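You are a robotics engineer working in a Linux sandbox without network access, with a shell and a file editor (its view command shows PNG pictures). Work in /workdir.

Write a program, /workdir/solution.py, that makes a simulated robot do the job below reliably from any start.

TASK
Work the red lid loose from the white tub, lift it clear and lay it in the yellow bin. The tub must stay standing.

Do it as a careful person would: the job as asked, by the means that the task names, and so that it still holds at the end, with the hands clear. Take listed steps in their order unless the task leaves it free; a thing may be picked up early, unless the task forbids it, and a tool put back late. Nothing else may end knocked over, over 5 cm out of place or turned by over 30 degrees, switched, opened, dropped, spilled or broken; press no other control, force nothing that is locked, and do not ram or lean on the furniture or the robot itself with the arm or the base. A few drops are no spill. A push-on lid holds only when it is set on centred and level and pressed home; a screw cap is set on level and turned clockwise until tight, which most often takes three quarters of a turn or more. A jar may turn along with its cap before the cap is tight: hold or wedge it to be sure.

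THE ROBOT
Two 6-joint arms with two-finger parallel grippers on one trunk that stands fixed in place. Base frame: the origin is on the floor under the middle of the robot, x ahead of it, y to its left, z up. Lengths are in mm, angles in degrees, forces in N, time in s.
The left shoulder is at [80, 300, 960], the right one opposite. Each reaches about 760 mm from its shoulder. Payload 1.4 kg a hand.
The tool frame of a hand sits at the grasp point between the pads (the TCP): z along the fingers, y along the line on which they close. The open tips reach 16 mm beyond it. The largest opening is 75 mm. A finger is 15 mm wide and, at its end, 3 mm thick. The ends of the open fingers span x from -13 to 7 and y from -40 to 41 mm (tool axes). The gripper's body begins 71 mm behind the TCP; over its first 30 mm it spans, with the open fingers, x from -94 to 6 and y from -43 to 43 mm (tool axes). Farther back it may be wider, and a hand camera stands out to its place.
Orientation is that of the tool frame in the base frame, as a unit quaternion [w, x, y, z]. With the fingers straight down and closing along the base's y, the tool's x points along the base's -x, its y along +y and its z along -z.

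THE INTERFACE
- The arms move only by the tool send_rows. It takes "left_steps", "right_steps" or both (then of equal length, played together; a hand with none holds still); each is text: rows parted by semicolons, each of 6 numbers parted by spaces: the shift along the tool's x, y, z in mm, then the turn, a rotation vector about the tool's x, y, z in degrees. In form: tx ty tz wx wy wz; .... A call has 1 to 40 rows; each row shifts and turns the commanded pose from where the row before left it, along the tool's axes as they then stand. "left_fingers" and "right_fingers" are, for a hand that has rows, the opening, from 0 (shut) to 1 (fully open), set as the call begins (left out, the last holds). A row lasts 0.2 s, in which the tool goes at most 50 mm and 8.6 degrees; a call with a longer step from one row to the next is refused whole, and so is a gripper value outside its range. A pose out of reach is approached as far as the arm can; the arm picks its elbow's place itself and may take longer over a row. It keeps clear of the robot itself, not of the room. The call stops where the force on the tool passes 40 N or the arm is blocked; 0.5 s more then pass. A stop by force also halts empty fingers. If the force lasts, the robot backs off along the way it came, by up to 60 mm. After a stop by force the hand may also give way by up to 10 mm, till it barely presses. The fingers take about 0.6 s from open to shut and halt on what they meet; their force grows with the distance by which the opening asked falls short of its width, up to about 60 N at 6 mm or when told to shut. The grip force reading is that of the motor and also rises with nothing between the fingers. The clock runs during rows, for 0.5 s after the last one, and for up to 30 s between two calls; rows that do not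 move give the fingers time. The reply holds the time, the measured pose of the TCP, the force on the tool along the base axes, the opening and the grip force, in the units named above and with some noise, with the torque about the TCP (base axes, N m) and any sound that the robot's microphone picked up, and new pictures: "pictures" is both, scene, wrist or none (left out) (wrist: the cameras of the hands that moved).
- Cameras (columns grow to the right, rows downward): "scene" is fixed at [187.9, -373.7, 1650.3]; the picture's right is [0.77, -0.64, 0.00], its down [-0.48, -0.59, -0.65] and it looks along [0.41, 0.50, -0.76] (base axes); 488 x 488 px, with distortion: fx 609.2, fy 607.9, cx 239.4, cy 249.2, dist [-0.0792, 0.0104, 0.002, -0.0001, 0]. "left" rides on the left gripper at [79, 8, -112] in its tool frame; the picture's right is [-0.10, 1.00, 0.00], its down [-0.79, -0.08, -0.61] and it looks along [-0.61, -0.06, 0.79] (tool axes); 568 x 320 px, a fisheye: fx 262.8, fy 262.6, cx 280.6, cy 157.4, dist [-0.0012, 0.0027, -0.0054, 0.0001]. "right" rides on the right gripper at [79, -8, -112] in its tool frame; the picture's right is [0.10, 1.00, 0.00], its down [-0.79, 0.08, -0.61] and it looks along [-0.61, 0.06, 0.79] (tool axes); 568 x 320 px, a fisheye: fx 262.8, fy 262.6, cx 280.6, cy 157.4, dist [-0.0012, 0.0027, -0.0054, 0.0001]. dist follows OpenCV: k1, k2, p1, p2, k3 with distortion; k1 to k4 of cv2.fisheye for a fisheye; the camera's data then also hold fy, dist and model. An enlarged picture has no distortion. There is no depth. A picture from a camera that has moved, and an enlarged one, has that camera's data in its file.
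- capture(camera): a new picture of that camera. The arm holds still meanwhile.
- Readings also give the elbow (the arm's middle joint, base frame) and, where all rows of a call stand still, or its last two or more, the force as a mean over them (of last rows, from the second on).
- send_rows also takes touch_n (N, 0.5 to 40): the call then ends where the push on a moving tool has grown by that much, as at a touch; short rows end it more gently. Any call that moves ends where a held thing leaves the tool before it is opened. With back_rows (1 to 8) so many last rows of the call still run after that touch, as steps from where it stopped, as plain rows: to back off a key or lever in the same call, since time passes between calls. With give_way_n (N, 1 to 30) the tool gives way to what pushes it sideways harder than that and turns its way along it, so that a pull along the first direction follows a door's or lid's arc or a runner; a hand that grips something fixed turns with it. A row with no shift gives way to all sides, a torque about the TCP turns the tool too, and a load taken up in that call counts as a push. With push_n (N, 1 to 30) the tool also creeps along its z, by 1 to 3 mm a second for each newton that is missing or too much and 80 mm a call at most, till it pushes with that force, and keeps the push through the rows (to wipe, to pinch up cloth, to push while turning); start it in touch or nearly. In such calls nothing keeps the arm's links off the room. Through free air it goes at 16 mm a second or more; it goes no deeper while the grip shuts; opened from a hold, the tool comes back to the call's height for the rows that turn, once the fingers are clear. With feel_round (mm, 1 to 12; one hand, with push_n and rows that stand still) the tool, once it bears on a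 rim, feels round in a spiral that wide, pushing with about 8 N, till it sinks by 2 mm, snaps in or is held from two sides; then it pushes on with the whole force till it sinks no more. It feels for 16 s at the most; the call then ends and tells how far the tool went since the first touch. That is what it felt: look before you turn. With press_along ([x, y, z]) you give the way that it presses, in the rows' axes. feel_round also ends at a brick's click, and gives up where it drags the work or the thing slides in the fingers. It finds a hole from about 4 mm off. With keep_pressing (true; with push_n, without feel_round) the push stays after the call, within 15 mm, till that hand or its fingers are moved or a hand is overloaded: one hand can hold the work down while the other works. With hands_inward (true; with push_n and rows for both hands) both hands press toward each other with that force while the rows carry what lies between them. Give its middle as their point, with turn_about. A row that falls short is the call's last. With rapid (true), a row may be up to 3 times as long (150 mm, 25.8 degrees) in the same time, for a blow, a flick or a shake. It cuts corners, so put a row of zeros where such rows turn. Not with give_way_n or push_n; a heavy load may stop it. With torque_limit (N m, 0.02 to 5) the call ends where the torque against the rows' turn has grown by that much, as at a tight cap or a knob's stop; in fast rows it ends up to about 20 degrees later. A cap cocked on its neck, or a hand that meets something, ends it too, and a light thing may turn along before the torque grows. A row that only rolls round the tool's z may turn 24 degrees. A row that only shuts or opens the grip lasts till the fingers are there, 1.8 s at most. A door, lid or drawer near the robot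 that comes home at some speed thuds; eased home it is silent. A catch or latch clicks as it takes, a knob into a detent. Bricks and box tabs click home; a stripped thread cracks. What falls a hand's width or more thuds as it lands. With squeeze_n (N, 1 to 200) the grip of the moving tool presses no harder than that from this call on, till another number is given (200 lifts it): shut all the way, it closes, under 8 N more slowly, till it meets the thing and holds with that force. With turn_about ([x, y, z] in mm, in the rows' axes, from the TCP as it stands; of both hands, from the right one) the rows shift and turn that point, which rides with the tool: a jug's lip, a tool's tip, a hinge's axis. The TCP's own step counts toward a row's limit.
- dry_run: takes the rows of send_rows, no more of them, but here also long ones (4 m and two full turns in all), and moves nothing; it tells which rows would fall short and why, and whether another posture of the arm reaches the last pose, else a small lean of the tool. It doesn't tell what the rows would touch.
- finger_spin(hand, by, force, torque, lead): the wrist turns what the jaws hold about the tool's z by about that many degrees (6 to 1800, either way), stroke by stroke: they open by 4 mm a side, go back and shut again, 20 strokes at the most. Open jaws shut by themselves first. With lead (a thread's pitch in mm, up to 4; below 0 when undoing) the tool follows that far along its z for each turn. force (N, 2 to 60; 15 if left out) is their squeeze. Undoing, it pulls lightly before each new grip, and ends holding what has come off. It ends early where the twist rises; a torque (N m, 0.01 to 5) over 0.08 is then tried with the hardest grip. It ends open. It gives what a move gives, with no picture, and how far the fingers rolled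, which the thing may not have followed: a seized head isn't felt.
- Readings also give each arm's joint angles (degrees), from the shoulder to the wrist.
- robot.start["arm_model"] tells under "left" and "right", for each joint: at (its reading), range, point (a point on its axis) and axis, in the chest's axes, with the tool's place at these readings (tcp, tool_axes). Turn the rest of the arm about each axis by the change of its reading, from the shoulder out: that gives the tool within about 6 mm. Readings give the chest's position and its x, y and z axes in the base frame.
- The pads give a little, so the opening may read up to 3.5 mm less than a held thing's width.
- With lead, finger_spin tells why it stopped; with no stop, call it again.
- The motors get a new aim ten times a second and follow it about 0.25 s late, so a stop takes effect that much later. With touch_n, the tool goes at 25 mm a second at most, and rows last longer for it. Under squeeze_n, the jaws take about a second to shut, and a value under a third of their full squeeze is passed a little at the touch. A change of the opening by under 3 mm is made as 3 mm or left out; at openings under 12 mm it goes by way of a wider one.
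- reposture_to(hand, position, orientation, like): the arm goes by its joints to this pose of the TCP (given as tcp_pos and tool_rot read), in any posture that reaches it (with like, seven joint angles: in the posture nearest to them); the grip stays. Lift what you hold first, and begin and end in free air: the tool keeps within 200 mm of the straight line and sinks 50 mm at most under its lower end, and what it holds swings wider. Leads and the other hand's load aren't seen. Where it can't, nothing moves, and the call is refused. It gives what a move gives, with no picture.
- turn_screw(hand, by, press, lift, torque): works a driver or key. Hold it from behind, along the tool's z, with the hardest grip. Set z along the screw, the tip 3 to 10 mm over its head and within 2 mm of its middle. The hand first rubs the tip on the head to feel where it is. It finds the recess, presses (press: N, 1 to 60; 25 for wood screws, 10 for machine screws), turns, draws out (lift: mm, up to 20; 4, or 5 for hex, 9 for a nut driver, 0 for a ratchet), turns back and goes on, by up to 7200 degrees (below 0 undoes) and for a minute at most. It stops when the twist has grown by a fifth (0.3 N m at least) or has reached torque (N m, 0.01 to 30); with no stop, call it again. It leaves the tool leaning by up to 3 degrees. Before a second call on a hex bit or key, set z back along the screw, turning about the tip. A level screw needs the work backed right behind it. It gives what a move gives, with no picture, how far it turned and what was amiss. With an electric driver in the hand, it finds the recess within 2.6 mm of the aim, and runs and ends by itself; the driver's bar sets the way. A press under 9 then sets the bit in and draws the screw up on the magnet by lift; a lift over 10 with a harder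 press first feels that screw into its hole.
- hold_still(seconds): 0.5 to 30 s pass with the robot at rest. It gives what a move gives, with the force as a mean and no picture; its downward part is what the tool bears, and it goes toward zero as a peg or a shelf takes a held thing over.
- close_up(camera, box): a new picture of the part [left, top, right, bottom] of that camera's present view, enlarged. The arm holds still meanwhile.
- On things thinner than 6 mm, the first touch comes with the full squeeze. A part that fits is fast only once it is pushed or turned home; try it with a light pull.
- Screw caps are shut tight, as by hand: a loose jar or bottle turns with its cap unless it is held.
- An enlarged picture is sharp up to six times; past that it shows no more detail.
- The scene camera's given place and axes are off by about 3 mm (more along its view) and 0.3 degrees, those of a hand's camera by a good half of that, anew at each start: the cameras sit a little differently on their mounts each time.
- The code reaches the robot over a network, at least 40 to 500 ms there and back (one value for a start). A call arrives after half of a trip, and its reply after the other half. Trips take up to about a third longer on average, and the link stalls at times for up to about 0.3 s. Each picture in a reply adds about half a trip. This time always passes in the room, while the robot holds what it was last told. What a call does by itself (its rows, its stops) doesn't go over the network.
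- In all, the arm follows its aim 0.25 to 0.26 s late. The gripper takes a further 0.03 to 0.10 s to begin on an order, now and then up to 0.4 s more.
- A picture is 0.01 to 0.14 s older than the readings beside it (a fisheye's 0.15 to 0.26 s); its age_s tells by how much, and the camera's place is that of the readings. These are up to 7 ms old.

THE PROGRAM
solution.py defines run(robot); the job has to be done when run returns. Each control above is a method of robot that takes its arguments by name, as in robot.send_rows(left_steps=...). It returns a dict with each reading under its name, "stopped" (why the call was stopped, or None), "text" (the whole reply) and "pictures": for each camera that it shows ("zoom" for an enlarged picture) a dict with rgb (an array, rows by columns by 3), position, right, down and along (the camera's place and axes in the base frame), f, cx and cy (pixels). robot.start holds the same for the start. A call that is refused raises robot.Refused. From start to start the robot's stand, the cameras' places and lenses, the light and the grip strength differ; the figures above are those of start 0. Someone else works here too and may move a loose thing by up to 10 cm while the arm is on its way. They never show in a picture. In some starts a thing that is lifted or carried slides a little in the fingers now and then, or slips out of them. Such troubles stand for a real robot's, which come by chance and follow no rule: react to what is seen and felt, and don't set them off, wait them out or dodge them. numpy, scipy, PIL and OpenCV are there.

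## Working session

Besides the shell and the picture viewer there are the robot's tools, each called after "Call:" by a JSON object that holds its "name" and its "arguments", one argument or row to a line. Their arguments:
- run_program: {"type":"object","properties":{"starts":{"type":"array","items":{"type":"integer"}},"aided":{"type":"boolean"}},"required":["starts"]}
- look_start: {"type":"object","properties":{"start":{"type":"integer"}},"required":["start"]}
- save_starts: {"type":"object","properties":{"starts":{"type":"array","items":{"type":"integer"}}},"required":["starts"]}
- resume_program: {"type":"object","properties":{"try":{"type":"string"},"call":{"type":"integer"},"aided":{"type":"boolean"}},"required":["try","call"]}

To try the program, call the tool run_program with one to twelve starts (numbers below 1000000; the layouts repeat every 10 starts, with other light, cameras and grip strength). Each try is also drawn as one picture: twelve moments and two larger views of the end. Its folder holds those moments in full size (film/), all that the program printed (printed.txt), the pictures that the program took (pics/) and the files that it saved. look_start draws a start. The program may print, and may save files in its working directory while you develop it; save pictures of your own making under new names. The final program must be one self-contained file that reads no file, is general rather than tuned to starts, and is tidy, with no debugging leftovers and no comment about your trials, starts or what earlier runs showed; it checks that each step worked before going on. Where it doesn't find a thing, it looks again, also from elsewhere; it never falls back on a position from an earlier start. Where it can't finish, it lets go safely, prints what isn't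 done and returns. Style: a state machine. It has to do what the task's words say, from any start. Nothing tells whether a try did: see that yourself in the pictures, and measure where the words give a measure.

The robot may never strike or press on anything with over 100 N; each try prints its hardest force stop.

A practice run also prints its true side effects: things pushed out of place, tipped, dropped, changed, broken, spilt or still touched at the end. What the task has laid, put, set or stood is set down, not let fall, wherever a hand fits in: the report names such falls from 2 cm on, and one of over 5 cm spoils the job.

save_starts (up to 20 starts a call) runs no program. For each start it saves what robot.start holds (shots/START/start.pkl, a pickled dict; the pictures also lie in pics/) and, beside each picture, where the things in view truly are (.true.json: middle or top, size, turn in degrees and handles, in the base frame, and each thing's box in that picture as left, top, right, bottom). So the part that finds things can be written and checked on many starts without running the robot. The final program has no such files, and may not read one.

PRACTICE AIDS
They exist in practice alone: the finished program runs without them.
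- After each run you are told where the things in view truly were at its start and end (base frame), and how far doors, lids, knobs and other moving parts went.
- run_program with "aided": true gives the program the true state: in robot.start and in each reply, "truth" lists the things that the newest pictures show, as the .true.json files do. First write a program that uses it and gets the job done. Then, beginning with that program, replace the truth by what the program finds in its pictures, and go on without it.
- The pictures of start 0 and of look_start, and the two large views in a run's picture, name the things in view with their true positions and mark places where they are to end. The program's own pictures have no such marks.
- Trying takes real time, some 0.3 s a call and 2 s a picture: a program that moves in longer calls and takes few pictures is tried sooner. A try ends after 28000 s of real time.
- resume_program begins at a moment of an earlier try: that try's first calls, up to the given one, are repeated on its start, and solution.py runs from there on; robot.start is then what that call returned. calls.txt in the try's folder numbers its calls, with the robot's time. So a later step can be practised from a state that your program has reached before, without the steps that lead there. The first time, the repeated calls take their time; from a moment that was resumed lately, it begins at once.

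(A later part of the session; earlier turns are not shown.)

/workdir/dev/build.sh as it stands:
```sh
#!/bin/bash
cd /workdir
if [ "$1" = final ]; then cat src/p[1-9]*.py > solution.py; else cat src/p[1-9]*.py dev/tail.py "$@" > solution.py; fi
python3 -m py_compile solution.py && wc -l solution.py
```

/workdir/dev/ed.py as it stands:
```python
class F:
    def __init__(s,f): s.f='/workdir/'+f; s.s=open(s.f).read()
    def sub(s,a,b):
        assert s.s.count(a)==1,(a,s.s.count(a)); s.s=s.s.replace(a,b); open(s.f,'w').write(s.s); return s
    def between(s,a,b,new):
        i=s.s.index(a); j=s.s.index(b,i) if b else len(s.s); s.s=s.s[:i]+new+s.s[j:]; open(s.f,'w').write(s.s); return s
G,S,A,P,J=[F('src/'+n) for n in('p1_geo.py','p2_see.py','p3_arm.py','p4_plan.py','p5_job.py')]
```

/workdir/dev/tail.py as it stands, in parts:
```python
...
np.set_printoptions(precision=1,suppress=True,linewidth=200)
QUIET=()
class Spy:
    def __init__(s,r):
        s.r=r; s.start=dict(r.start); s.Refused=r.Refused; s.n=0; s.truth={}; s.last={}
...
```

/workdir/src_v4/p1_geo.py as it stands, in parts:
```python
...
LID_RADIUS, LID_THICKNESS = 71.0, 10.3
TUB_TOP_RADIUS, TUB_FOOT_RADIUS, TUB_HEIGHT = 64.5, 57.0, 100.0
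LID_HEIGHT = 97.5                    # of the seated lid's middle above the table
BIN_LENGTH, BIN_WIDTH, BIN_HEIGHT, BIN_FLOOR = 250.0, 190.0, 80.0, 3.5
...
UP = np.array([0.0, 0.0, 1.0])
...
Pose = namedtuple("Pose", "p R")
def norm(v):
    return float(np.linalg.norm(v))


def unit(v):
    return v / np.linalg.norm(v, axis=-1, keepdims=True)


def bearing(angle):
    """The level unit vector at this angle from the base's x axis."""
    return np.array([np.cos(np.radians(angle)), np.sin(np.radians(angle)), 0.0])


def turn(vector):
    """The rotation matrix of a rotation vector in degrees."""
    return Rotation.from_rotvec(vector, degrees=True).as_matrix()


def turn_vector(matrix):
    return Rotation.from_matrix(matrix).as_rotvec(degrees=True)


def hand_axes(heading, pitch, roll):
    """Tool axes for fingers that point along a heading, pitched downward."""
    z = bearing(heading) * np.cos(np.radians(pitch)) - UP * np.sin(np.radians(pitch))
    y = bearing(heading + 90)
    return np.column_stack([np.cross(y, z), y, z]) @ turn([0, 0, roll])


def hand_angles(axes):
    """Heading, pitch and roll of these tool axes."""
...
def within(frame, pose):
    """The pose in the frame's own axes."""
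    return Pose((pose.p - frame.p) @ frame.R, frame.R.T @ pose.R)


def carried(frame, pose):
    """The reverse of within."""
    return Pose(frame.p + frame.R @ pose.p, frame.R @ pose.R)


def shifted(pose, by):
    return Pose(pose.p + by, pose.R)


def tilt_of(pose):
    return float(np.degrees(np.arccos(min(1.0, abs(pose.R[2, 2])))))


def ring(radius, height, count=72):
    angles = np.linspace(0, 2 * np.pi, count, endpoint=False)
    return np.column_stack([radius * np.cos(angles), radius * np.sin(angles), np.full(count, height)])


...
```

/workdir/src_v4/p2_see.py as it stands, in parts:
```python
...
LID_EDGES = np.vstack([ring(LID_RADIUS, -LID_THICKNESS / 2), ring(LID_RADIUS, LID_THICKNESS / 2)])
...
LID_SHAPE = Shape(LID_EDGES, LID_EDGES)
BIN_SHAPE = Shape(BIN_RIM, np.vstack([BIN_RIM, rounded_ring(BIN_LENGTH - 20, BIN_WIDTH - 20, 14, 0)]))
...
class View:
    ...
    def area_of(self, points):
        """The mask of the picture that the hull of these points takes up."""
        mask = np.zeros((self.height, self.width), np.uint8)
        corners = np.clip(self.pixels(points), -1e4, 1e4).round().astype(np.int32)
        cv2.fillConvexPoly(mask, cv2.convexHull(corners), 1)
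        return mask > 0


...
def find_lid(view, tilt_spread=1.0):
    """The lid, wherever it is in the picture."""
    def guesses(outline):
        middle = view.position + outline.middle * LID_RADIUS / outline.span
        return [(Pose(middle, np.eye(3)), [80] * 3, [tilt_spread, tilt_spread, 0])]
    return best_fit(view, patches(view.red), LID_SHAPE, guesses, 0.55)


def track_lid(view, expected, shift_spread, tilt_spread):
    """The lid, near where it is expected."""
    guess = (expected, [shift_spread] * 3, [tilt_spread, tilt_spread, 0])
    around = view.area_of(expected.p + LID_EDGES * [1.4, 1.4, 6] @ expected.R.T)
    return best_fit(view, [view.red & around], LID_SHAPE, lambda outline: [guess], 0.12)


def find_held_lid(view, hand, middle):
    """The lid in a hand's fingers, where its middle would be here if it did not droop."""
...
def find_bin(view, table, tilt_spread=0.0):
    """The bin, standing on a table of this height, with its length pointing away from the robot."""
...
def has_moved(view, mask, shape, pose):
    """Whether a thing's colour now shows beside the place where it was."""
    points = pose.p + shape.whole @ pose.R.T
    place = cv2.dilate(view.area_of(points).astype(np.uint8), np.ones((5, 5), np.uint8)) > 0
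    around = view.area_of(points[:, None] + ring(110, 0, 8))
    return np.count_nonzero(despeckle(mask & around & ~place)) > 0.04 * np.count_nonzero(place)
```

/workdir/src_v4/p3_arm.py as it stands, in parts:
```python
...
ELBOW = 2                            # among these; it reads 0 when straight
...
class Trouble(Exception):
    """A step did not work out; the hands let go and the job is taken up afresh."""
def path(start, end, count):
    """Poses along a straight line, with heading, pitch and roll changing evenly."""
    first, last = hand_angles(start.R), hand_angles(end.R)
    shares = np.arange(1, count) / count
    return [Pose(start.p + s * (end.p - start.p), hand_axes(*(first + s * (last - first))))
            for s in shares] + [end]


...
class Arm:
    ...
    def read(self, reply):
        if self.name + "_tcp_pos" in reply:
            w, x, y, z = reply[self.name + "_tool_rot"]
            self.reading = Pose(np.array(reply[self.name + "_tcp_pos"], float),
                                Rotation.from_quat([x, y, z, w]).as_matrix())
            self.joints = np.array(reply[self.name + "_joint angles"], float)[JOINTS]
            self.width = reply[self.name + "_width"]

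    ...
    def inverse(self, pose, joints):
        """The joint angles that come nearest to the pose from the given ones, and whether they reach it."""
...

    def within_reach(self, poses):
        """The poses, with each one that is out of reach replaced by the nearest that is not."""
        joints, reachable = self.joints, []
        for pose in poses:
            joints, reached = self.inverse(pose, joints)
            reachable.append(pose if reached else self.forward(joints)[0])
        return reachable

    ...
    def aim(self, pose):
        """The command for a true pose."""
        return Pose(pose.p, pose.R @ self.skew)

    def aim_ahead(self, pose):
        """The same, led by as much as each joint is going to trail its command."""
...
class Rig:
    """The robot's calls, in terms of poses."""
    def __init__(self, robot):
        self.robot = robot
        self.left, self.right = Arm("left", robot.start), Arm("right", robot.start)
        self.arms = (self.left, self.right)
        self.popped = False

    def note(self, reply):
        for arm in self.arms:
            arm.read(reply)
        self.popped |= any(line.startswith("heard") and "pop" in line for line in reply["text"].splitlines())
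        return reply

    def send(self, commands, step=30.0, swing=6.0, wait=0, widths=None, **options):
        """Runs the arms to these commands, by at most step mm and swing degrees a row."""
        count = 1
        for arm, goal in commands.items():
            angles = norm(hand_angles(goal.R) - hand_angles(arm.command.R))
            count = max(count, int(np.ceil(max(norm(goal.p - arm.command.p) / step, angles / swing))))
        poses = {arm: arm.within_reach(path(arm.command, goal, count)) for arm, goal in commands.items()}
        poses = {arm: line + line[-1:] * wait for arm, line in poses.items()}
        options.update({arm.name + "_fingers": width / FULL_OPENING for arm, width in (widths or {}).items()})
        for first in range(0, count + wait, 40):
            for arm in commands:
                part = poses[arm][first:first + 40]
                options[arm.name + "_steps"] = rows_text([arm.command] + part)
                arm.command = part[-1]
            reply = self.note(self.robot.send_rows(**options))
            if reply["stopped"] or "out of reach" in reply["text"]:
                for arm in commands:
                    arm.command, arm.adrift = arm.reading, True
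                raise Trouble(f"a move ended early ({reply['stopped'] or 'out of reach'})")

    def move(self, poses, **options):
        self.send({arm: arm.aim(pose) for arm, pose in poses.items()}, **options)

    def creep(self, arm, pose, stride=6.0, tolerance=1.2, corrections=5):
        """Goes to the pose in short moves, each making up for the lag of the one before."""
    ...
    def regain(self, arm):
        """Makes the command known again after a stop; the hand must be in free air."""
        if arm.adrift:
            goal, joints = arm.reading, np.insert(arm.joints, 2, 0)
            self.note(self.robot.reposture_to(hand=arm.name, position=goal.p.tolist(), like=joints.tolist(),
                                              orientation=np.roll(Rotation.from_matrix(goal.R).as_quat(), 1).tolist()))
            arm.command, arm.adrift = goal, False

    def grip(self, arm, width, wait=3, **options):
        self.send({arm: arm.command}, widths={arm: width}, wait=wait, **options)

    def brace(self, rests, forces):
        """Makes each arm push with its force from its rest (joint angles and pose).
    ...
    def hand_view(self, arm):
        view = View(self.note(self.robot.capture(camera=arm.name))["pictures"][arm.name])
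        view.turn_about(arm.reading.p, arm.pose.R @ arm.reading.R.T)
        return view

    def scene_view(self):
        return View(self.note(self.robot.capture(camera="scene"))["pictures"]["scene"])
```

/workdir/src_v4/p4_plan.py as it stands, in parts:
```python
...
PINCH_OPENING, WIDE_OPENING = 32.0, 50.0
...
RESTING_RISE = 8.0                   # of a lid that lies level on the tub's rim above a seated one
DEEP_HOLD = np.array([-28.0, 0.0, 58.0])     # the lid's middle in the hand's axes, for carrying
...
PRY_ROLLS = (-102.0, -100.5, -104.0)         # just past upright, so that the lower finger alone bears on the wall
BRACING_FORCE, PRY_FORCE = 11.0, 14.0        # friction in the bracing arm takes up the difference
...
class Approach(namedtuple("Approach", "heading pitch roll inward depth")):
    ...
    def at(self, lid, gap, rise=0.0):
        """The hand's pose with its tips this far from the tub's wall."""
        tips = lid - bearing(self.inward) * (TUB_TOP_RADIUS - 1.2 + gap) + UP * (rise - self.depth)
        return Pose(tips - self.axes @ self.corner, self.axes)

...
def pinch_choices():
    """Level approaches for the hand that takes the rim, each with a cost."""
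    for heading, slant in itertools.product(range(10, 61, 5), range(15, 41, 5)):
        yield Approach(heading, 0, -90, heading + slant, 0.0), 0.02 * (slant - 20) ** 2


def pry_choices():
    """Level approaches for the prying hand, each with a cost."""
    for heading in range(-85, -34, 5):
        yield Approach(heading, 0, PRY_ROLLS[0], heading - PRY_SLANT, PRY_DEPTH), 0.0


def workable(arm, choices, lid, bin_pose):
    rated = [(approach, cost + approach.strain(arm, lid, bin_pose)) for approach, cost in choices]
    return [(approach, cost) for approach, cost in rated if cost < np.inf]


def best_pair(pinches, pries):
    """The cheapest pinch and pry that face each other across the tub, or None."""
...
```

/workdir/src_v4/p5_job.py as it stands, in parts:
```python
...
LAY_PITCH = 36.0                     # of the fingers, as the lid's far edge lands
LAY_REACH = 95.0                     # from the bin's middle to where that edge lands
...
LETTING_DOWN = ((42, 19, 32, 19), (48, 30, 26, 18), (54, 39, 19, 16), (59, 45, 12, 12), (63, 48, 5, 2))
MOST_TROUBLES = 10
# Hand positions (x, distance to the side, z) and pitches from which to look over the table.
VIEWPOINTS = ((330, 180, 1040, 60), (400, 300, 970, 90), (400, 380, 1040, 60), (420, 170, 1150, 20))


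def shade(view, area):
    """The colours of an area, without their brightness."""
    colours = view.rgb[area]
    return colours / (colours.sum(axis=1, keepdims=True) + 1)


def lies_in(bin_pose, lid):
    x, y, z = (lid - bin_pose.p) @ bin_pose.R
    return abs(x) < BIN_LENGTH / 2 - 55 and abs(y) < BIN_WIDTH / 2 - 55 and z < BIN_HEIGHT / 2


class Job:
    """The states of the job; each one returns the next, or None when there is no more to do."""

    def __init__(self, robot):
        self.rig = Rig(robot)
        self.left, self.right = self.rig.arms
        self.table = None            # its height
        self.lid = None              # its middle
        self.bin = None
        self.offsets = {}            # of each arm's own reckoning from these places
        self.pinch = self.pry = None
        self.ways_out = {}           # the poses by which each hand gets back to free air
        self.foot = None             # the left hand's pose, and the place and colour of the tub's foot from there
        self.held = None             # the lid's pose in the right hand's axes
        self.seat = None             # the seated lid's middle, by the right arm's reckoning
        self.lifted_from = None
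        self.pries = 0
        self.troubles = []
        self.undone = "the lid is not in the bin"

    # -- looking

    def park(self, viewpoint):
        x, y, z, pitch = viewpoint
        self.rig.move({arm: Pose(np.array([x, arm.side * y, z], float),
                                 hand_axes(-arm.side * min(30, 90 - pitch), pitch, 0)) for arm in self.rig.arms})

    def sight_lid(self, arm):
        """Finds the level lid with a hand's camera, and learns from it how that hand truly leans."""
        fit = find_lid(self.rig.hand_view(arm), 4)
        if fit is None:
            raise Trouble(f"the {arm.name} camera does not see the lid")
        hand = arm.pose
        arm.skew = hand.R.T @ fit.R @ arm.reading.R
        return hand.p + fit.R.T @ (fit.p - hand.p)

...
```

```bash
cd /workdir && cat > /tmp/e1.py <<'EOF'
exec(open('/workdir/dev/ed.py').read())
G.between('def tilt_of(pose):','def ring(','')
T=F('dev/tail.py'); T.sub("QUIET=()\n","QUIET=()\ndef tilt_of(pose): return float(np.degrees(np.arccos(min(1.0, abs(pose.R[2, 2])))))\n")
A.sub("""                for arm in commands:
                    arm.command, arm.adrift = arm.reading, True""","""                for arm in self.arms:
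                    arm.command, arm.adrift = arm.reading, True""")
A.sub("        self.popped = False\n","        self.popped = False          # whether the lid was heard to come loose\n")
J.between('def lies_in(',None,'''def lies_in(bin_pose, lid):
    x, y, z = (lid - bin_pose.p) @ bin_pose.R
    return abs(x) < BIN_LENGTH / 2 - 55 and abs(y) < BIN_WIDTH / 2 - 55 and z < BIN_HEIGHT / 2


def levelled(lid, hand):
    """The middle of a level lid whose edge, on the hand's side, lies where this lid's does."""
    near_edge = LID_RADIUS * unit((hand.p - lid.p) * [1, 1, 0])
    return lid.p + lid.R @ near_edge - near_edge


class Job:
    """The states of the job; each one returns the next, or None when there is no more to do."""

    def __init__(self, robot):
        self.rig = Rig(robot)
        self.left, self.right = self.rig.arms
        self.table = None            # its height
        self.lid = self.bin = None   # their poses, as surveyed
        self.offsets = {}            # of each arm's own reckoning from the survey's
        self.pinch = self.pry = None
        self.ways_out = {}           # the poses by which each hand gets back to free air
        self.foot = None             # the place and colour of the tub's foot, as the left camera sees it
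        self.held = None             # the lid's pose in the right hand's axes
        # By the right arm's reckoning:
        self.seat_height = None      # of the seated lid's middle
        self.set_aside = None        # the middle of the loose lid on the tub
        self.lifted_from = None      # the hand's pose before the lift
        self.pries = 0
        self.troubles = 0
        self.undone = "the lid is not in the bin"

    # -- looking

    def park(self, viewpoint):
        x, y, z, pitch = viewpoint
        self.rig.move({arm: Pose(np.array([x, arm.side * y, z], float),
                                 hand_axes(-arm.side * min(30, 90 - pitch), pitch, 0)) for arm in self.rig.arms})

    def sight_lid(self, arm):
        """Finds the lid with a hand's camera.  A seated lid is level, which tells how that hand truly leans."""
        fit = find_lid(self.rig.hand_view(arm), 4)
        if fit is None:
            raise Trouble(f"the {arm.name} camera does not see the lid")
        hand = arm.pose
        if self.rig.popped:
            return levelled(fit, hand)
        arm.skew = hand.R.T @ fit.R @ arm.reading.R
        return hand.p + fit.R.T @ (fit.p - hand.p)

    def follow_lid(self, arm, expected, spread):
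        fit = track_lid(self.rig.hand_view(arm), Pose(expected, np.eye(3)), spread, 4 if self.rig.popped else 0.7)
        if fit is None or norm(fit.p - expected) > 10 + 2 * spread:
            raise Trouble("the lid is not where it was")
        return levelled(fit, arm.pose)

    def foot_colours(self, lid):
        """The colours that the left camera sees at the foot of a tub that stands under this place."""
        view = self.rig.hand_view(self.left)
        toward = view.position - lid
        facing = np.degrees(np.arctan2(toward[1], toward[0]))
        points = [lid + bearing(facing + angle) * TUB_FOOT_RADIUS + UP * (height - LID_HEIGHT)
                  for angle in (-25, 0, 25) for height in (10, 24)]
        return shade(view, view.area_of(np.array(points)))

    def note_foot(self, lid):
        self.foot = lid, np.median(self.foot_colours(lid), axis=0)

    def tub_stands(self):
        place, colour = self.foot
        return np.mean(np.linalg.norm(self.foot_colours(place) - colour, axis=1) < 0.04) > 0.5

    def touch_wall(self, lid):
        """Inches the right hand on until the tub is seen to go along with it; gives the lid's new place.

        Where a loose lid juts out so far that the fingers have a deep hold first, that will do.
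        """
        arm, inward = self.right, bearing(self.pinch.inward)
        first = lid
        for _ in range(7):
            gap = (self.pinch.at(lid, 0).p - arm.pose.p) @ inward
            self.rig.creep(arm, self.pinch.at(lid, gap - 5), tolerance=[3, 3, 1.8], corrections=3)
            lid = self.follow_lid(arm, lid + inward * 2, 5)
            if (lid - first) @ inward > 6 or self.rig.popped and norm(lid - arm.pose.p) < norm(DEEP_HOLD):
                return lid
        raise Trouble("the fingers do not meet the tub")

    def has_lid(self):
        return self.held is not None and 6 < self.right.width < 13.5

    def check_hold(self, view):
        """Makes sure that the lid is in the fingers, and notes how it sits there now."""
        if not self.has_lid():
            raise Trouble("the lid is not in the fingers")
        hand = self.right.pose
        fit = find_held_lid(view, hand, self.held.p * [1, 0, 1])
        if fit:
            self.held = within(hand, fit)

    def low_point(self, axes):
        """The held lid's lowest point, from the TCP of a hand with these axes."""
        lid = carried(Pose(0, axes), self.held)
        edges = lid.p + LID_EDGES @ lid.R.T
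        return edges[np.argmin(edges[:, 2])]

    # -- states

    def survey(self):
        for viewpoint in VIEWPOINTS:
            self.park(viewpoint)
            for arm in (None,) + self.rig.arms * (viewpoint == VIEWPOINTS[-1]):
                view = self.rig.hand_view(arm) if arm else self.rig.scene_view()
                self.lid = find_lid(view, 4 if arm or self.rig.popped else 1)
                if self.lid is None:
                    continue
                self.table = self.table or self.lid.p[2] - LID_HEIGHT
                self.bin = find_bin(view, self.table)
                if self.bin is None:
                    continue
                if lies_in(self.bin, self.lid.p):
                    self.undone = None
                    return None
                if self.lid.p[2] < self.table + LID_HEIGHT - 30:
                    raise Trouble("the lid has fallen")
                return self.stage
        raise Trouble("the lid or the bin is not to be seen")

    def plan(self):
        def options(arm, choices):
            offset = self.offsets.get(arm, 0)
            return workable(arm, choices, self.lid.p + offset, shifted(self.bin, offset))

        pair = best_pair(options(self.right, pinch_choices()), options(self.left, pry_choices()))
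        if pair is None:
            raise Trouble("the hands cannot get at the tub from both sides")
        self.pinch, self.pry = pair
        return {arm: approach.lookout(self.lid.p + self.offsets.get(arm, 0))
                for arm, approach in ((self.right, self.pinch), (self.left, self.pry))}

    def stage(self):
        rig = self.rig
        self.offsets = {}
        lookouts = self.plan()
        above = {arm: Pose(pose.p + [-30, arm.side * 20, 50], hand_axes(*hand_angles(pose.R) * [0.7, 7, 0.9]))
                 for arm, pose in lookouts.items()}
        rig.move(above, widths={self.right: PINCH_OPENING, self.left: 0})
        self.ways_out = {arm: [pose] for arm, pose in above.items()}
        rig.move(lookouts, step=20, wait=1)
        view = rig.scene_view()
        if has_moved(view, view.red, LID_SHAPE, self.lid) or has_moved(view, view.yellow, BIN_SHAPE, self.bin):
            raise Trouble("the tub or the bin has been moved")
        self.offsets = {arm: self.sight_lid(arm) - self.lid.p for arm in rig.arms}
        if max(map(norm, self.offsets.values())) > 55:
            raise Trouble("the tub has been moved")
        rig.move(self.plan(), step=15, wait=1)
        return self.take_rim

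    def take_rim(self):
        rig, arm = self.rig, self.right
        lid = self.sight_lid(arm)
        if norm(lid - self.lid.p - self.offsets[arm]) > 20:
            raise Trouble("the tub has been moved")
        self.ways_out[arm][:-1] = [self.pinch.lookout(lid)]
        rig.creep(arm, self.pinch.at(lid, 20), stride=30, tolerance=3)
        lid = self.follow_lid(arm, lid, 5)
        self.ways_out[arm].insert(0, self.pinch.at(lid, 20))
        rig.creep(arm, self.pinch.at(lid, 5), tolerance=[3, 3, 1.8])
        home = self.follow_lid(arm, lid, 5)
        lid = self.touch_wall(home)
        rig.grip(arm, 0, wait=5, squeeze_n=200)
        self.held = within(arm.pose, Pose(lid, np.eye(3)))
        self.check_hold(rig.hand_view(arm))
        if rig.popped:
            self.note_foot(self.sight_lid(self.left))
            return self.lift if norm(self.held.p) < norm(DEEP_HOLD) + 6 else self.draw_aside
        rig.creep(arm, shifted(arm.pose, (home - lid) * [1, 1, 0] - UP), tolerance=[4, 4, 1.5], corrections=2)
        self.ways_out[arm][0] = self.pinch.at(home, 20)
        self.seat_height = carried(arm.pose, self.held).p[2]
        return self.pry_loose

    def pry_loose(self):
        rig, left, right = self.rig, self.left, self.right
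        pry = self.pry._replace(roll=PRY_ROLLS[self.pries % len(PRY_ROLLS)])
        lid = self.sight_lid(left)
        self.note_foot(lid)
        lookout = pry.lookout(lid)
        self.ways_out[left][:-1] = [lookout]
        rig.creep(left, path(lookout, pry.at(lid, 22), 2)[0], stride=30, tolerance=5)
        lid = self.follow_lid(left, lid, 6)
        rig.creep(left, pry.at(lid, 22), stride=25, tolerance=3)
        lid = self.follow_lid(left, lid, 3)
        self.ways_out[left].insert(0, pry.at(lid, 22))
        rig.creep(left, pry.at(lid, 0), tolerance=[4, 4, 1.8])
        rests = {arm: (arm.joints, arm.reading) for arm in rig.arms}
        across = bearing(pry.inward + 180 + np.clip((self.pinch.inward - pry.inward - 180) / 2, -15, 15))
        for push in (5, BRACING_FORCE):
            rig.brace(rests, {left: push * (0.12 * UP - across), right: push * (across - 0.15 * UP)})
        rig.brace(rests, {left: PRY_FORCE * (0.12 * UP - across)})
        width = 4
        while width < 30 and not rig.popped:
            width += 4.5
            rig.grip(left, width, wait=1)
        rig.send({left: rests[left][1], right: shifted(rests[right][1], UP * 6 * rig.popped)},
                 step=15, swing=5, widths={left: width + 4})
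        rig.move({left: self.ways_out[left].pop(0)}, step=8)
        rig.move({left: self.ways_out[left].pop(0)}, step=15, wait=1, widths={left: 0})
        self.pries += 1
        if not rig.popped:
            raise Trouble("the lid has not come loose")
        return self.draw_aside

    def draw_aside(self):
        """Sets the loose lid down so that it juts out over the tub, where the fingers can take more of it."""
        rig, arm = self.rig, self.right
        axes = self.pinch.axes
        for _ in range(4):
            self.check_hold(rig.hand_view(arm))
            over_rim = arm.pose.p[2] + self.low_point(arm.pose.R)[2] - (self.seat_height + TUB_HEIGHT - LID_HEIGHT)
            if over_rim > 4:
                break
            rig.creep(arm, Pose(arm.pose.p + UP * min(22, 9 - over_rim), axes), stride=11, tolerance=2.5)
        else:
            raise Trouble("the lid does not come clear of the tub")
        aside = Pose(arm.pose.p - axes[:, 2] * (self.held.p[2] - DEEP_HOLD[2] + SPARE_OVERHANG), axes)
        rig.creep(arm, aside, stride=18, tolerance=2.5)
        aside.p[2] = self.seat_height + RESTING_RISE
        rig.creep(arm, aside, stride=11, tolerance=2, corrections=1)
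        self.set_aside = arm.pose.p + axes @ self.held.p
        self.held = None
        self.ways_out[arm][0] = shifted(aside, -axes[:, 2] * 20)
        for width in (20, 32, WIDE_OPENING):
            rig.grip(arm, width, wait=1)
        return self.take_hold

    def take_hold(self):
        rig, arm = self.rig, self.right
        axes = self.pinch.axes
        fit = track_lid(rig.hand_view(arm), Pose(self.set_aside - UP * 3, turn(8 * axes[:, 0])), 6, 5)
        if fit is None:
            raise Trouble("the lid is not where it was")
        goal = fit.p - axes @ DEEP_HOLD
        goal[2] = self.seat_height + RESTING_RISE
        rig.creep(arm, Pose(goal, axes), stride=10, tolerance=2)
        for width in (32, 20, 0):
            rig.grip(arm, width, wait=1 if width else 4)
        self.held = within(arm.pose, Pose(np.r_[fit.p[:2], arm.pose.p[2]], np.eye(3)))
        self.check_hold(rig.hand_view(arm))
        return self.lift

    def lift(self):
        rig, arm = self.rig, self.right
        self.lifted_from = arm.pose
        rig.creep(arm, shifted(arm.pose, UP * 55), stride=28, tolerance=8)
        self.check_hold(rig.hand_view(arm))
        if not self.tub_stands():
            self.put_back()
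            raise Trouble("the tub is not seen to stay behind")
        return self.carry

    def laying(self, bin_pose, height, pitch=LAY_PITCH):
        """The hand's pose in which the held lid's lowest point is this high over the bin's floor."""
        along = bin_pose.R[:, 0]
        axes = hand_axes(np.degrees(np.arctan2(along[1], along[0])), pitch, -90)
        lid = carried(Pose(0, axes), self.held)
        ahead = np.max((lid.p + LID_EDGES @ lid.R.T - lid.p) @ along)
        p = bin_pose.p + along * (LAY_REACH - ahead) - lid.p
        p[2] = bin_pose.p[2] + BIN_FLOOR + height - self.low_point(axes)[2]
        return Pose(p, axes)

    def carry(self):
        rig, arm = self.rig, self.right
        bin_pose = shifted(self.bin, self.offsets[arm])
        rig.move({arm: self.laying(bin_pose, 150, 0)}, step=20, swing=4)
        self.ways_out[arm] = []
        rig.move({arm: self.laying(bin_pose, 105)}, step=20, swing=4, wait=1)
        return self.lay

    def lay(self):
        """Sets the lid's far edge on the bin's floor, and lets the near edge down on the lower finger."""
        rig, arm = self.rig, self.right
        view = rig.hand_view(arm)
        self.check_hold(view)
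        seen = find_bin(view, self.bin.p[2] + self.offsets[arm][2], 1.0)
        if seen is None:
            raise Trouble("the bin is not under the hand")
        bin_pose = Pose(seen.p, turn([0, 0, turn_vector(seen.R)[2]]))
        self.bin = shifted(bin_pose, -self.offsets[arm])
        if norm(self.laying(bin_pose, 105).p - arm.pose.p) > 30:
            rig.move({arm: self.laying(bin_pose, 105)}, step=15, swing=4, wait=1)
        self.ways_out[arm] = [self.laying(bin_pose, 105)]
        rig.creep(arm, self.laying(bin_pose, 35), stride=25, tolerance=3)
        self.check_hold(rig.hand_view(arm))
        pose = self.laying(bin_pose, 1)
        rig.creep(arm, pose, stride=12, tolerance=2.5, corrections=1)
        along, heading = bin_pose.R[:, 0], hand_angles(pose.R)[0]
        beside = self.held.p[0]
        chord = LID_RADIUS + np.sqrt(max(0, LID_RADIUS ** 2 - max(0, abs(beside) - 6) ** 2))
        far_edge = bin_pose.p + along * LAY_REACH + UP * BIN_FLOOR - pose.R[:, 0] * beside
        self.held = self.lifted_from = None
        for pitch, width, tilt, overlap in LETTING_DOWN:
            axes = hand_axes(heading, pitch, -90)
            near_edge = far_edge + chord * (UP * np.sin(np.radians(tilt)) - along * np.cos(np.radians(tilt)))
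            stage = Pose(near_edge - axes @ [0, width / 2, 16 - overlap], axes)
            if arm.reaches(stage):
                pose = stage
            rig.send({arm: arm.aim_ahead(pose)}, step=4, swing=1.8, widths={arm: width})
        rig.creep(arm, shifted(pose, -along * 6), tolerance=4, corrections=0)
        rig.move({arm: shifted(pose, -along * 6 - pose.R[:, 2] * 25)}, step=6)
        rig.move({arm: shifted(pose, UP * 90 - pose.R[:, 2] * 50)}, step=20, wait=1)
        self.ways_out[arm] = []
        return self.inspect

    def inspect(self):
        lid = find_lid(self.rig.hand_view(self.right), 3)
        if lid is None or not lies_in(self.bin, lid.p - self.offsets[self.right]):
            raise Trouble("the lid is not seen to lie in the bin")
        self.undone = None if self.tub_stands() else "the tub does not stand where it stood"
        self.clear_hands()
        return None

    # -- ways out of trouble

    def raise_lid(self):
        rig, arm = self.rig, self.right
        height = max(arm.pose.p[2], self.lifted_from.p[2] + 55)
        rig.move({arm: Pose(np.r_[arm.pose.p[:2], height], arm.pose.R)}, step=12)
        rig.move({arm: Pose(np.r_[arm.pose.p[:2], height], self.lifted_from.R)}, step=12, swing=4)
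        self.ways_out[arm] = []
        rig.regain(arm)

    def seek_bin(self):
        """With the lid in the hand, looks for the bin while the arm stands aside in one place after another."""
        rig, arm = self.rig, self.right
        self.raise_lid()
        for x, y, heading in SIDELINES:
            rig.move({arm: Pose(np.array([x, y, self.lifted_from.p[2] + 70]), hand_axes(heading, 0, -90))}, step=20)
            seen = find_bin(rig.scene_view(), self.table)
            if seen:
                self.bin = seen
                return self.carry
        raise Trouble("the bin is not to be seen")

    def put_back(self):
        """Sets the lifted lid down on the tub again."""
        rig, arm = self.rig, self.right
        self.raise_lid()
        place = self.lifted_from
        rig.move({arm: shifted(place, UP * 55)}, step=20, swing=4)
        rig.creep(arm, place, stride=14, tolerance=2.5, corrections=2)
        self.lifted_from = None
        self.ways_out[arm] = [shifted(place, rise * UP - place.R[:, 2] * 50) for rise in (0, 60)]
        return self.recover

    def clear_hands(self):
        rig = self.rig
        rig.send({arm: arm.reading for arm in rig.arms}, step=15, swing=5, wait=2)
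        if self.right.width < PINCH_OPENING - 4:
            rig.grip(self.right, PINCH_OPENING)
        self.held = self.lifted_from = None
        for arm in rig.arms:
            way = self.ways_out.get(arm, [])
            while way:
                rig.move({arm: way.pop(0)}, step=12)
            rig.regain(arm)

    def recover(self):
        going_on = self.troubles < MOST_TROUBLES
        if self.lifted_from and self.has_lid():
            return self.seek_bin if going_on else self.put_back
        self.clear_hands()
        return self.survey if going_on else None


def run(robot):
    job = Job(robot)
    state = job.survey
    while state:
        try:
            state = state()
        except (Trouble, robot.Refused) as trouble:
            job.troubles += 1
            print("Trouble:", trouble)
            state = job.recover if job.troubles < MOST_TROUBLES + 3 else None
    print(f"Not done: {job.undone}." if job.undone else "Done.")
''')
J.sub("VIEWPOINTS = ((330, 180, 1040, 60), (400, 300, 970, 90), (400, 380, 1040, 60), (420, 170, 1150, 20))\n",
"""VIEWPOINTS = ((330, 180, 1040, 60), (400, 300, 970, 90), (400, 380, 1040, 60), (420, 170, 1150, 20))
# Places (x, y) and headings in which the right hand holds the lid out of the scene camera's way.
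SIDELINES = ((430, -60, 45), (420, -300, 0), (560, 40, 50))
""")
A.sub("""    def within_reach(self, poses):""","""    def reaches(self, pose):
        \"\"\"Whether the arm gets to this true pose from where it is, with its elbow still bent.\"\"\"
        joints, reached = self.inverse(self.aim(pose), self.joints)
        return reached and joints[ELBOW] > 20

    def within_reach(self, poses):""")
EOF
python3 /tmp/e1.py; grep -n "OVERHANG" src/*.py; grep -h "find_held_lid\|draw_aside" runs/045_start2[89]/log.txt | head -30
```

```text
src/p4_plan.py:5:OVERHANG = 30.0                      # by which the loose lid is drawn aside
src/p5_job.py:245:        aside = Pose(arm.pose.p - axes[:, 2] * (self.held.p[2] - DEEP_HOLD[2] + SPARE_OVERHANG), axes)
         find_held_lid [600.4 103.3 900.5] t1 rot[  0.6  -0.  -40. ] cost 7.2 mis 0.27 seen 1.01
[53] capture {'camera': 'right'} hand_view<draw_aside
         find_held_lid [597.7  96.1 902.8] t1 rot[  1.   -0.  -40.1] cost 5.1 mis 0.25 seen 1.00
[54] 72s creep<draw_aside r p[568.   22.6 904.6] a[ 50.    0.4 -89.8] e[-0.4  0.4 -8.6] F[ 4.5  2.5 -6.9] w9.9 g55
[55] 73s creep<draw_aside r p[569.5  21.5 916.9] a[ 50.    0.4 -89.9] e[ 0.2  0.3 -8.6] F[ 1.9  0.6 -4.4] w9.9 g55
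[56] capture {'camera': 'right'} hand_view<draw_aside
         find_held_lid [598.4  95.3 917.7] t1 rot[  0.5   0.6 -40. ] cost 7.2 mis 0.28 seen 1.02
[58] 76s creep<draw_aside r p[559.7  10.8 914. ] a[ 49.8   0.6 -89.8] e[ -0.6   2.5 -13. ] F[ 3.4  2.4 -3.5] w9.9 g55
[59] 77s creep<draw_aside r p[550.4  -2.1 917.9] a[ 50.2  -0.2 -90. ] e[ -0.4   1.9 -12. ] F[ 3.7  2.6 -2.3] w9.9 g55
[60] 79s creep<draw_aside r p[549.6  -0.8 906.9] a[ 49.9   0.2 -89.9] e[-1.3 -0.9 -2.6] F[-2.7 -1.6  3.4] w9.9 g55
[61] 80s creep<draw_aside r p[551.4  -3.1 907.7] a[ 49.7   0.3 -90. ] e[ -1.8  -1.4 -12.5] F[-2.6 -1.5  0.6] w9.9 g55
[62] 82s grip<draw_aside r p[550.7  -1.9 908.2] a[ 49.7   0.3 -90. ] e[ -2.5  -0.2 -12. ] F[-0.9 -0.7 -2. ] w20.1 g0
[63] 83s grip<draw_aside r p[550.9  -2.1 908.3] a[ 49.7   0.3 -90. ] e[ -2.3  -0.4 -11.9] F[-0.5  0.3 -1.7] w32.1 g0
[64] 85s grip<draw_aside r p[550.8  -1.8 908.6] a[ 49.7   0.2 -89.9] e[ -2.4  -0.1 -11.6] F[-1.1  0.2 -1.2] w50.1 g0
         find_held_lid [579.3  73.1 908.5] t0 rot[  0.4   0.2 -40. ] cost 7.2 mis 0.23 seen 1.01
         find_held_lid [579.4  72.3 961.2] t0 rot[  0.    0.4 -39.9] cost 7.8 mis 0.34 seen 1.02
         find_held_lid [ 671.9 -174.5  957. ] t35 rot[-28.4  26.9 -87.1] cost 9.2 mis 0.30 seen 1.01
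         find_held_lid [ 667.2 -176.4  880. ] t37 rot[-29.6  28.3 -86.4] cost 10.6 mis 0.26 seen 1.00
         find_held_lid [641.1 159.8 909.8] t1 rot[  0.5  -0.2 -45.4] cost 5.9 mis 0.19 seen 1.00
[52] capture {'camera': 'right'} hand_view<draw_aside
         find_held_lid [639.3 150.2 911.7] t1 rot[  1.   -0.2 -45.2] cost 6.0 mis 0.23 seen 1.00
[53] 55s creep<draw_aside r p[620.5  72.2 913.6] a[ 45.    0.6 -90. ] e[ 0.9 -0.5 -8.4] F[ 8.   4.5 -6.4] w9.9 g57
[54] 56s creep<draw_aside r p[618.4  73.8 924.5] a[ 45.1   0.6 -89.6] e[  0.1   0.3 -11.5] F[ 3.9  3.  -3. ] w9.9 g57
[55] 58s creep<draw_aside r p[620.6  71.9 933.4] a[ 45.   -0.5 -90.1] e[ -2.1   0.3 -15.6] F[ 0.1  0.1 -2.7] w9.9 g57
[56] 60s creep<draw_aside r p[619.4  73.  928.2] a[ 45.   -0.4 -90.1] e[ 1.2 -0.4  5.4] F[ 3.3  1.9 -1.1] w9.9 g57
[57] capture {'camera': 'right'} hand_view<draw_aside
         find_held_lid [637.6 150.5 928.4] t1 rot[  1.2   0.4 -45. ] cost 7.8 mis 0.29 seen 0.99
[59] 61s creep<draw_aside r p[607.7  62.6 925.6] a[ 45.    0.3 -89.9] e[ -1.8   2.2 -12.5] F[ 3.6  3.5 -1.4] w9.9 g57
[60] 62s creep<draw_aside r p[598.   51.7 925.7] a[ 44.9   0.1 -90. ] e[ -1.3   2.6 -13.2] F[ 3.6  3.9 -3.3] w9.9 g57
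[61] 63s creep<draw_aside r p[597.4  51.7 927.7] a[ 45.3   0.2 -89.9] e[-2.2  2.4 -9.8] F[ 2.8  1.4 -5.2] w9.9 g57
```

```bash
cd /workdir && cat > /tmp/e2.py <<'EOF'
exec(open('/workdir/dev/ed.py').read())
J.sub("(self.held.p[2] - DEEP_HOLD[2] + SPARE_OVERHANG)","OVERHANG")
EOF
python3 /tmp/e2.py
cat > dev/q.py <<'EOF'
QUIET=()
_run2=run
def run(robot):
    import contextlib
    with open('log.txt','w') as f, contextlib.redirect_stdout(f): _run2(robot)
    print('; '.join(l[9:].strip() for l in open('log.txt') if l.startswith('Trouble')),'| pries',JOB.pries,'|',JOB.undone)
EOF
cat > dev/f1.py <<'EOF'
def _once(name,exc=True,ret=None):
    f=getattr(Job,name); st=[0]
    def g(s,*a):
        st[0]+=1
        if st[0]==1:
            if exc: raise Trouble('FAULT '+name)
            return ret
        return f(s,*a)
    g.__name__=name
    setattr(Job,name,g)
_once('draw_aside'); _once('take_hold'); _once('tub_stands',False,False); _once('lay')
EOF
dev/build.sh dev/q.py dev/f1.py
```

```text
1105 solution.py
```

Call:
{"name": "run_program", "arguments": {
  "starts": [28,29,30,33],
  "aided": true
}}

```text
start 28: the program ran to its end; ended at 551 s after 393 calls; force stops 0; side effects: none; picture: runs/046_start28/film.png
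truly, at the start (base frame, mm): stock tub middle [600.0, 100.0, 850.0], turned 90.0 degrees; dispatch bin middle [640.0, -170.0, 840.0], turned 90.0 degrees; stock tub lid middle [600.0, 100.0, 898.0], turned 90.0 degrees; cut lining piece middle [659.0, 411.0, 800.0], its own corners [[805.0, 264.0, 800.0], [786.0, 564.0, 800.0], [523.0, 554.0, 800.0], [541.0, 254.0, 800.0]], 100% lying open; top thread cupboard drawer middle [621.0, 350.0, 630.0], slid to 0.0 (shut 0.0, open 308.0); impulse sealer cord middle [698.0, -552.0, 895.0]
truly, at the end (base frame, mm): stock tub middle [596.0, 97.0, 850.0], turned 91.0 degrees; stock tub lid middle [577.0, 71.0, 902.0], turned 91.0 degrees; dispatch bin middle [639.0, -181.0, 840.0], turned 94.0 degrees; cut lining piece middle [659.0, 411.0, 800.0], its own corners [[805.0, 264.0, 800.0], [786.0, 564.0, 800.0], [523.0, 554.0, 800.0], [541.0, 254.0, 800.0]], 100% lying open; top thread cupboard drawer middle [621.0, 350.0, 630.0], slid to 0.0 (shut 0.0, open 308.0)
truly, parts that move: top thread cupboard drawer slides from 0 (shut) to 308 (open) mm: 0 at the start, 0 to 0 on the way, 0 at the end; sealer arm turns from 0 (shut) to 24 (open) degrees: -0 at the start, -0 to -0 on the way, -0 at the end; sealer timer turns from 0 (shut) to 180 (open) degrees: 0 at the start, 0 to 0 on the way, 0 at the end
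FAULT draw_aside; FAULT take_hold; the lid is not where it was; the lid is not where it was; the lid is not where it was; the lid is not where it was; the lid is not where it was; the lid is not where it was; the lid is not where it was; the lid is not where it was | pries 1 | the lid is not in the bin

start 29: the program ran to its end; ended at 241 s after 221 calls; force stops 0; side effects: none; picture: runs/046_start29/film.png
truly, at the start (base frame, mm): stock tub middle [650.0, 150.0, 850.0], turned 90.0 degrees; stock tub lid middle [650.0, 150.0, 898.0], turned 90.0 degrees; dispatch bin middle [690.0, -120.0, 840.0], turned 90.0 degrees; cut lining piece middle [709.0, 461.0, 800.0], its own corners [[855.0, 314.0, 800.0], [836.0, 614.0, 800.0], [573.0, 604.0, 800.0], [591.0, 304.0, 800.0]], 100% lying open; top thread cupboard drawer middle [671.0, 400.0, 630.0], slid to 0.0 (shut 0.0, open 308.0); impulse sealer cord middle [748.0, -502.0, 895.0]; impulse sealer middle [480.0, -730.0, 925.0], turned 90.0 degrees
truly, at the end (base frame, mm): stock tub middle [652.0, 153.0, 850.0], turned 95.0 degrees; dispatch bin middle [680.0, -120.0, 840.0], turned 91.0 degrees; stock tub lid middle [701.0, -121.0, 809.0], turned 32.0 degrees; cut lining piece middle [709.0, 461.0, 800.0], its own corners [[855.0, 314.0, 800.0], [836.0, 614.0, 800.0], [573.0, 604.0, 800.0], [591.0, 304.0, 800.0]], 100% lying open; impulse sealer cord middle [748.0, -502.0, 895.0]; top thread cupboard drawer middle [671.0, 400.0, 630.0], slid to 0.0 (shut 0.0, open 308.0)
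truly, parts that move: top thread cupboard drawer slides from 0 (shut) to 308 (open) mm: 0 at the start, 0 to 0 on the way, 0 at the end; right thread cupboard door turns from 0 (shut) to 108 (open) degrees: 0 at the start, 0 to 0 on the way, 0 at the end
FAULT draw_aside; FAULT take_hold; the tub is not seen to stay behind; FAULT lay | pries 1 | None

start 30: the program ran to its end; ended at 238 s after 227 calls; force stops 0; side effects: none; picture: runs/046_start30/film.png
truly, at the start (base frame, mm): stock tub middle [600.0, 100.0, 850.0], turned 90.0 degrees; dispatch bin middle [640.0, -170.0, 840.0], turned 90.0 degrees; stock tub lid middle [600.0, 100.0, 898.0], turned 90.0 degrees; cut lining piece middle [659.0, 411.0, 800.0], its own corners [[805.0, 264.0, 800.0], [786.0, 564.0, 800.0], [523.0, 554.0, 800.0], [541.0, 254.0, 800.0]], 100% lying open; top thread cupboard drawer middle [621.0, 350.0, 630.0], slid to 0.0 (shut 0.0, open 308.0); impulse sealer cord middle [698.0, -552.0, 895.0]
truly, at the end (base frame, mm): stock tub middle [603.0, 103.0, 850.0], turned 94.0 degrees; dispatch bin middle [640.0, -170.0, 840.0], turned 90.0 degrees; stock tub lid middle [670.0, -171.0, 809.0], turned 43.0 degrees; cut lining piece middle [659.0, 411.0, 800.0], its own corners [[805.0, 264.0, 800.0], [786.0, 564.0, 800.0], [523.0, 554.0, 800.0], [541.0, 254.0, 800.0]], 100% lying open; impulse sealer cord middle [698.0, -552.0, 895.0]; top thread cupboard drawer middle [621.0, 350.0, 630.0], slid to 0.0 (shut 0.0, open 308.0); impulse sealer plug middle [888.0, -520.0, 1020.0], turned -90.0 degrees
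truly, parts that move: top thread cupboard drawer slides from 0 (shut) to 308 (open) mm: 0 at the start, 0 to 0 on the way, 0 at the end; right thread cupboard door turns from 0 (shut) to 108 (open) degrees: 0 at the start, 0 to 0 on the way, 0 at the end
FAULT draw_aside; FAULT take_hold; the tub is not seen to stay behind; the lid is not where it was; FAULT lay | pries 1 | None

start 33: the program ran to its end; ended at 263 s after 205 calls; force stops 0; side effects: none; picture: runs/046_start33/film.png
truly, at the start (base frame, mm): stock tub middle [650.0, 100.0, 850.0], turned 90.0 degrees; stock tub lid middle [650.0, 100.0, 898.0], turned 90.0 degrees; dispatch bin middle [690.0, -170.0, 840.0], turned 90.0 degrees; cut lining piece middle [709.0, 411.0, 800.0], its own corners [[855.0, 264.0, 800.0], [836.0, 564.0, 800.0], [573.0, 554.0, 800.0], [591.0, 254.0, 800.0]], 100% lying open; top thread cupboard drawer middle [671.0, 350.0, 630.0], slid to 0.0 (shut 0.0, open 308.0); impulse sealer cord middle [748.0, -552.0, 895.0]
truly, at the end (base frame, mm): stock tub middle [658.0, 116.0, 850.0], turned 90.0 degrees; dispatch bin middle [691.0, -170.0, 840.0], turned 90.0 degrees; stock tub lid middle [729.0, -168.0, 809.0], turned 41.0 degrees; cut lining piece middle [709.0, 411.0, 800.0], its own corners [[855.0, 264.0, 800.0], [836.0, 564.0, 800.0], [573.0, 554.0, 800.0], [591.0, 254.0, 800.0]], 100% lying open; impulse sealer cord middle [748.0, -552.0, 895.0]; top thread cupboard drawer middle [671.0, 350.0, 630.0], slid to 0.0 (shut 0.0, open 308.0); impulse sealer plug middle [938.0, -520.0, 1020.0], turned -90.0 degrees
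truly, parts that move: top thread cupboard drawer slides from 0 (shut) to 308 (open) mm: 0 at the start, 0 to 0 on the way, 0 at the end; right thread cupboard door turns from 0 (shut) to 108 (open) degrees: 0 at the start, 0 to 0 on the way, 0 at the end
FAULT draw_aside; FAULT take_hold; the tub is not seen to stay behind; FAULT lay | pries 1 | None
```

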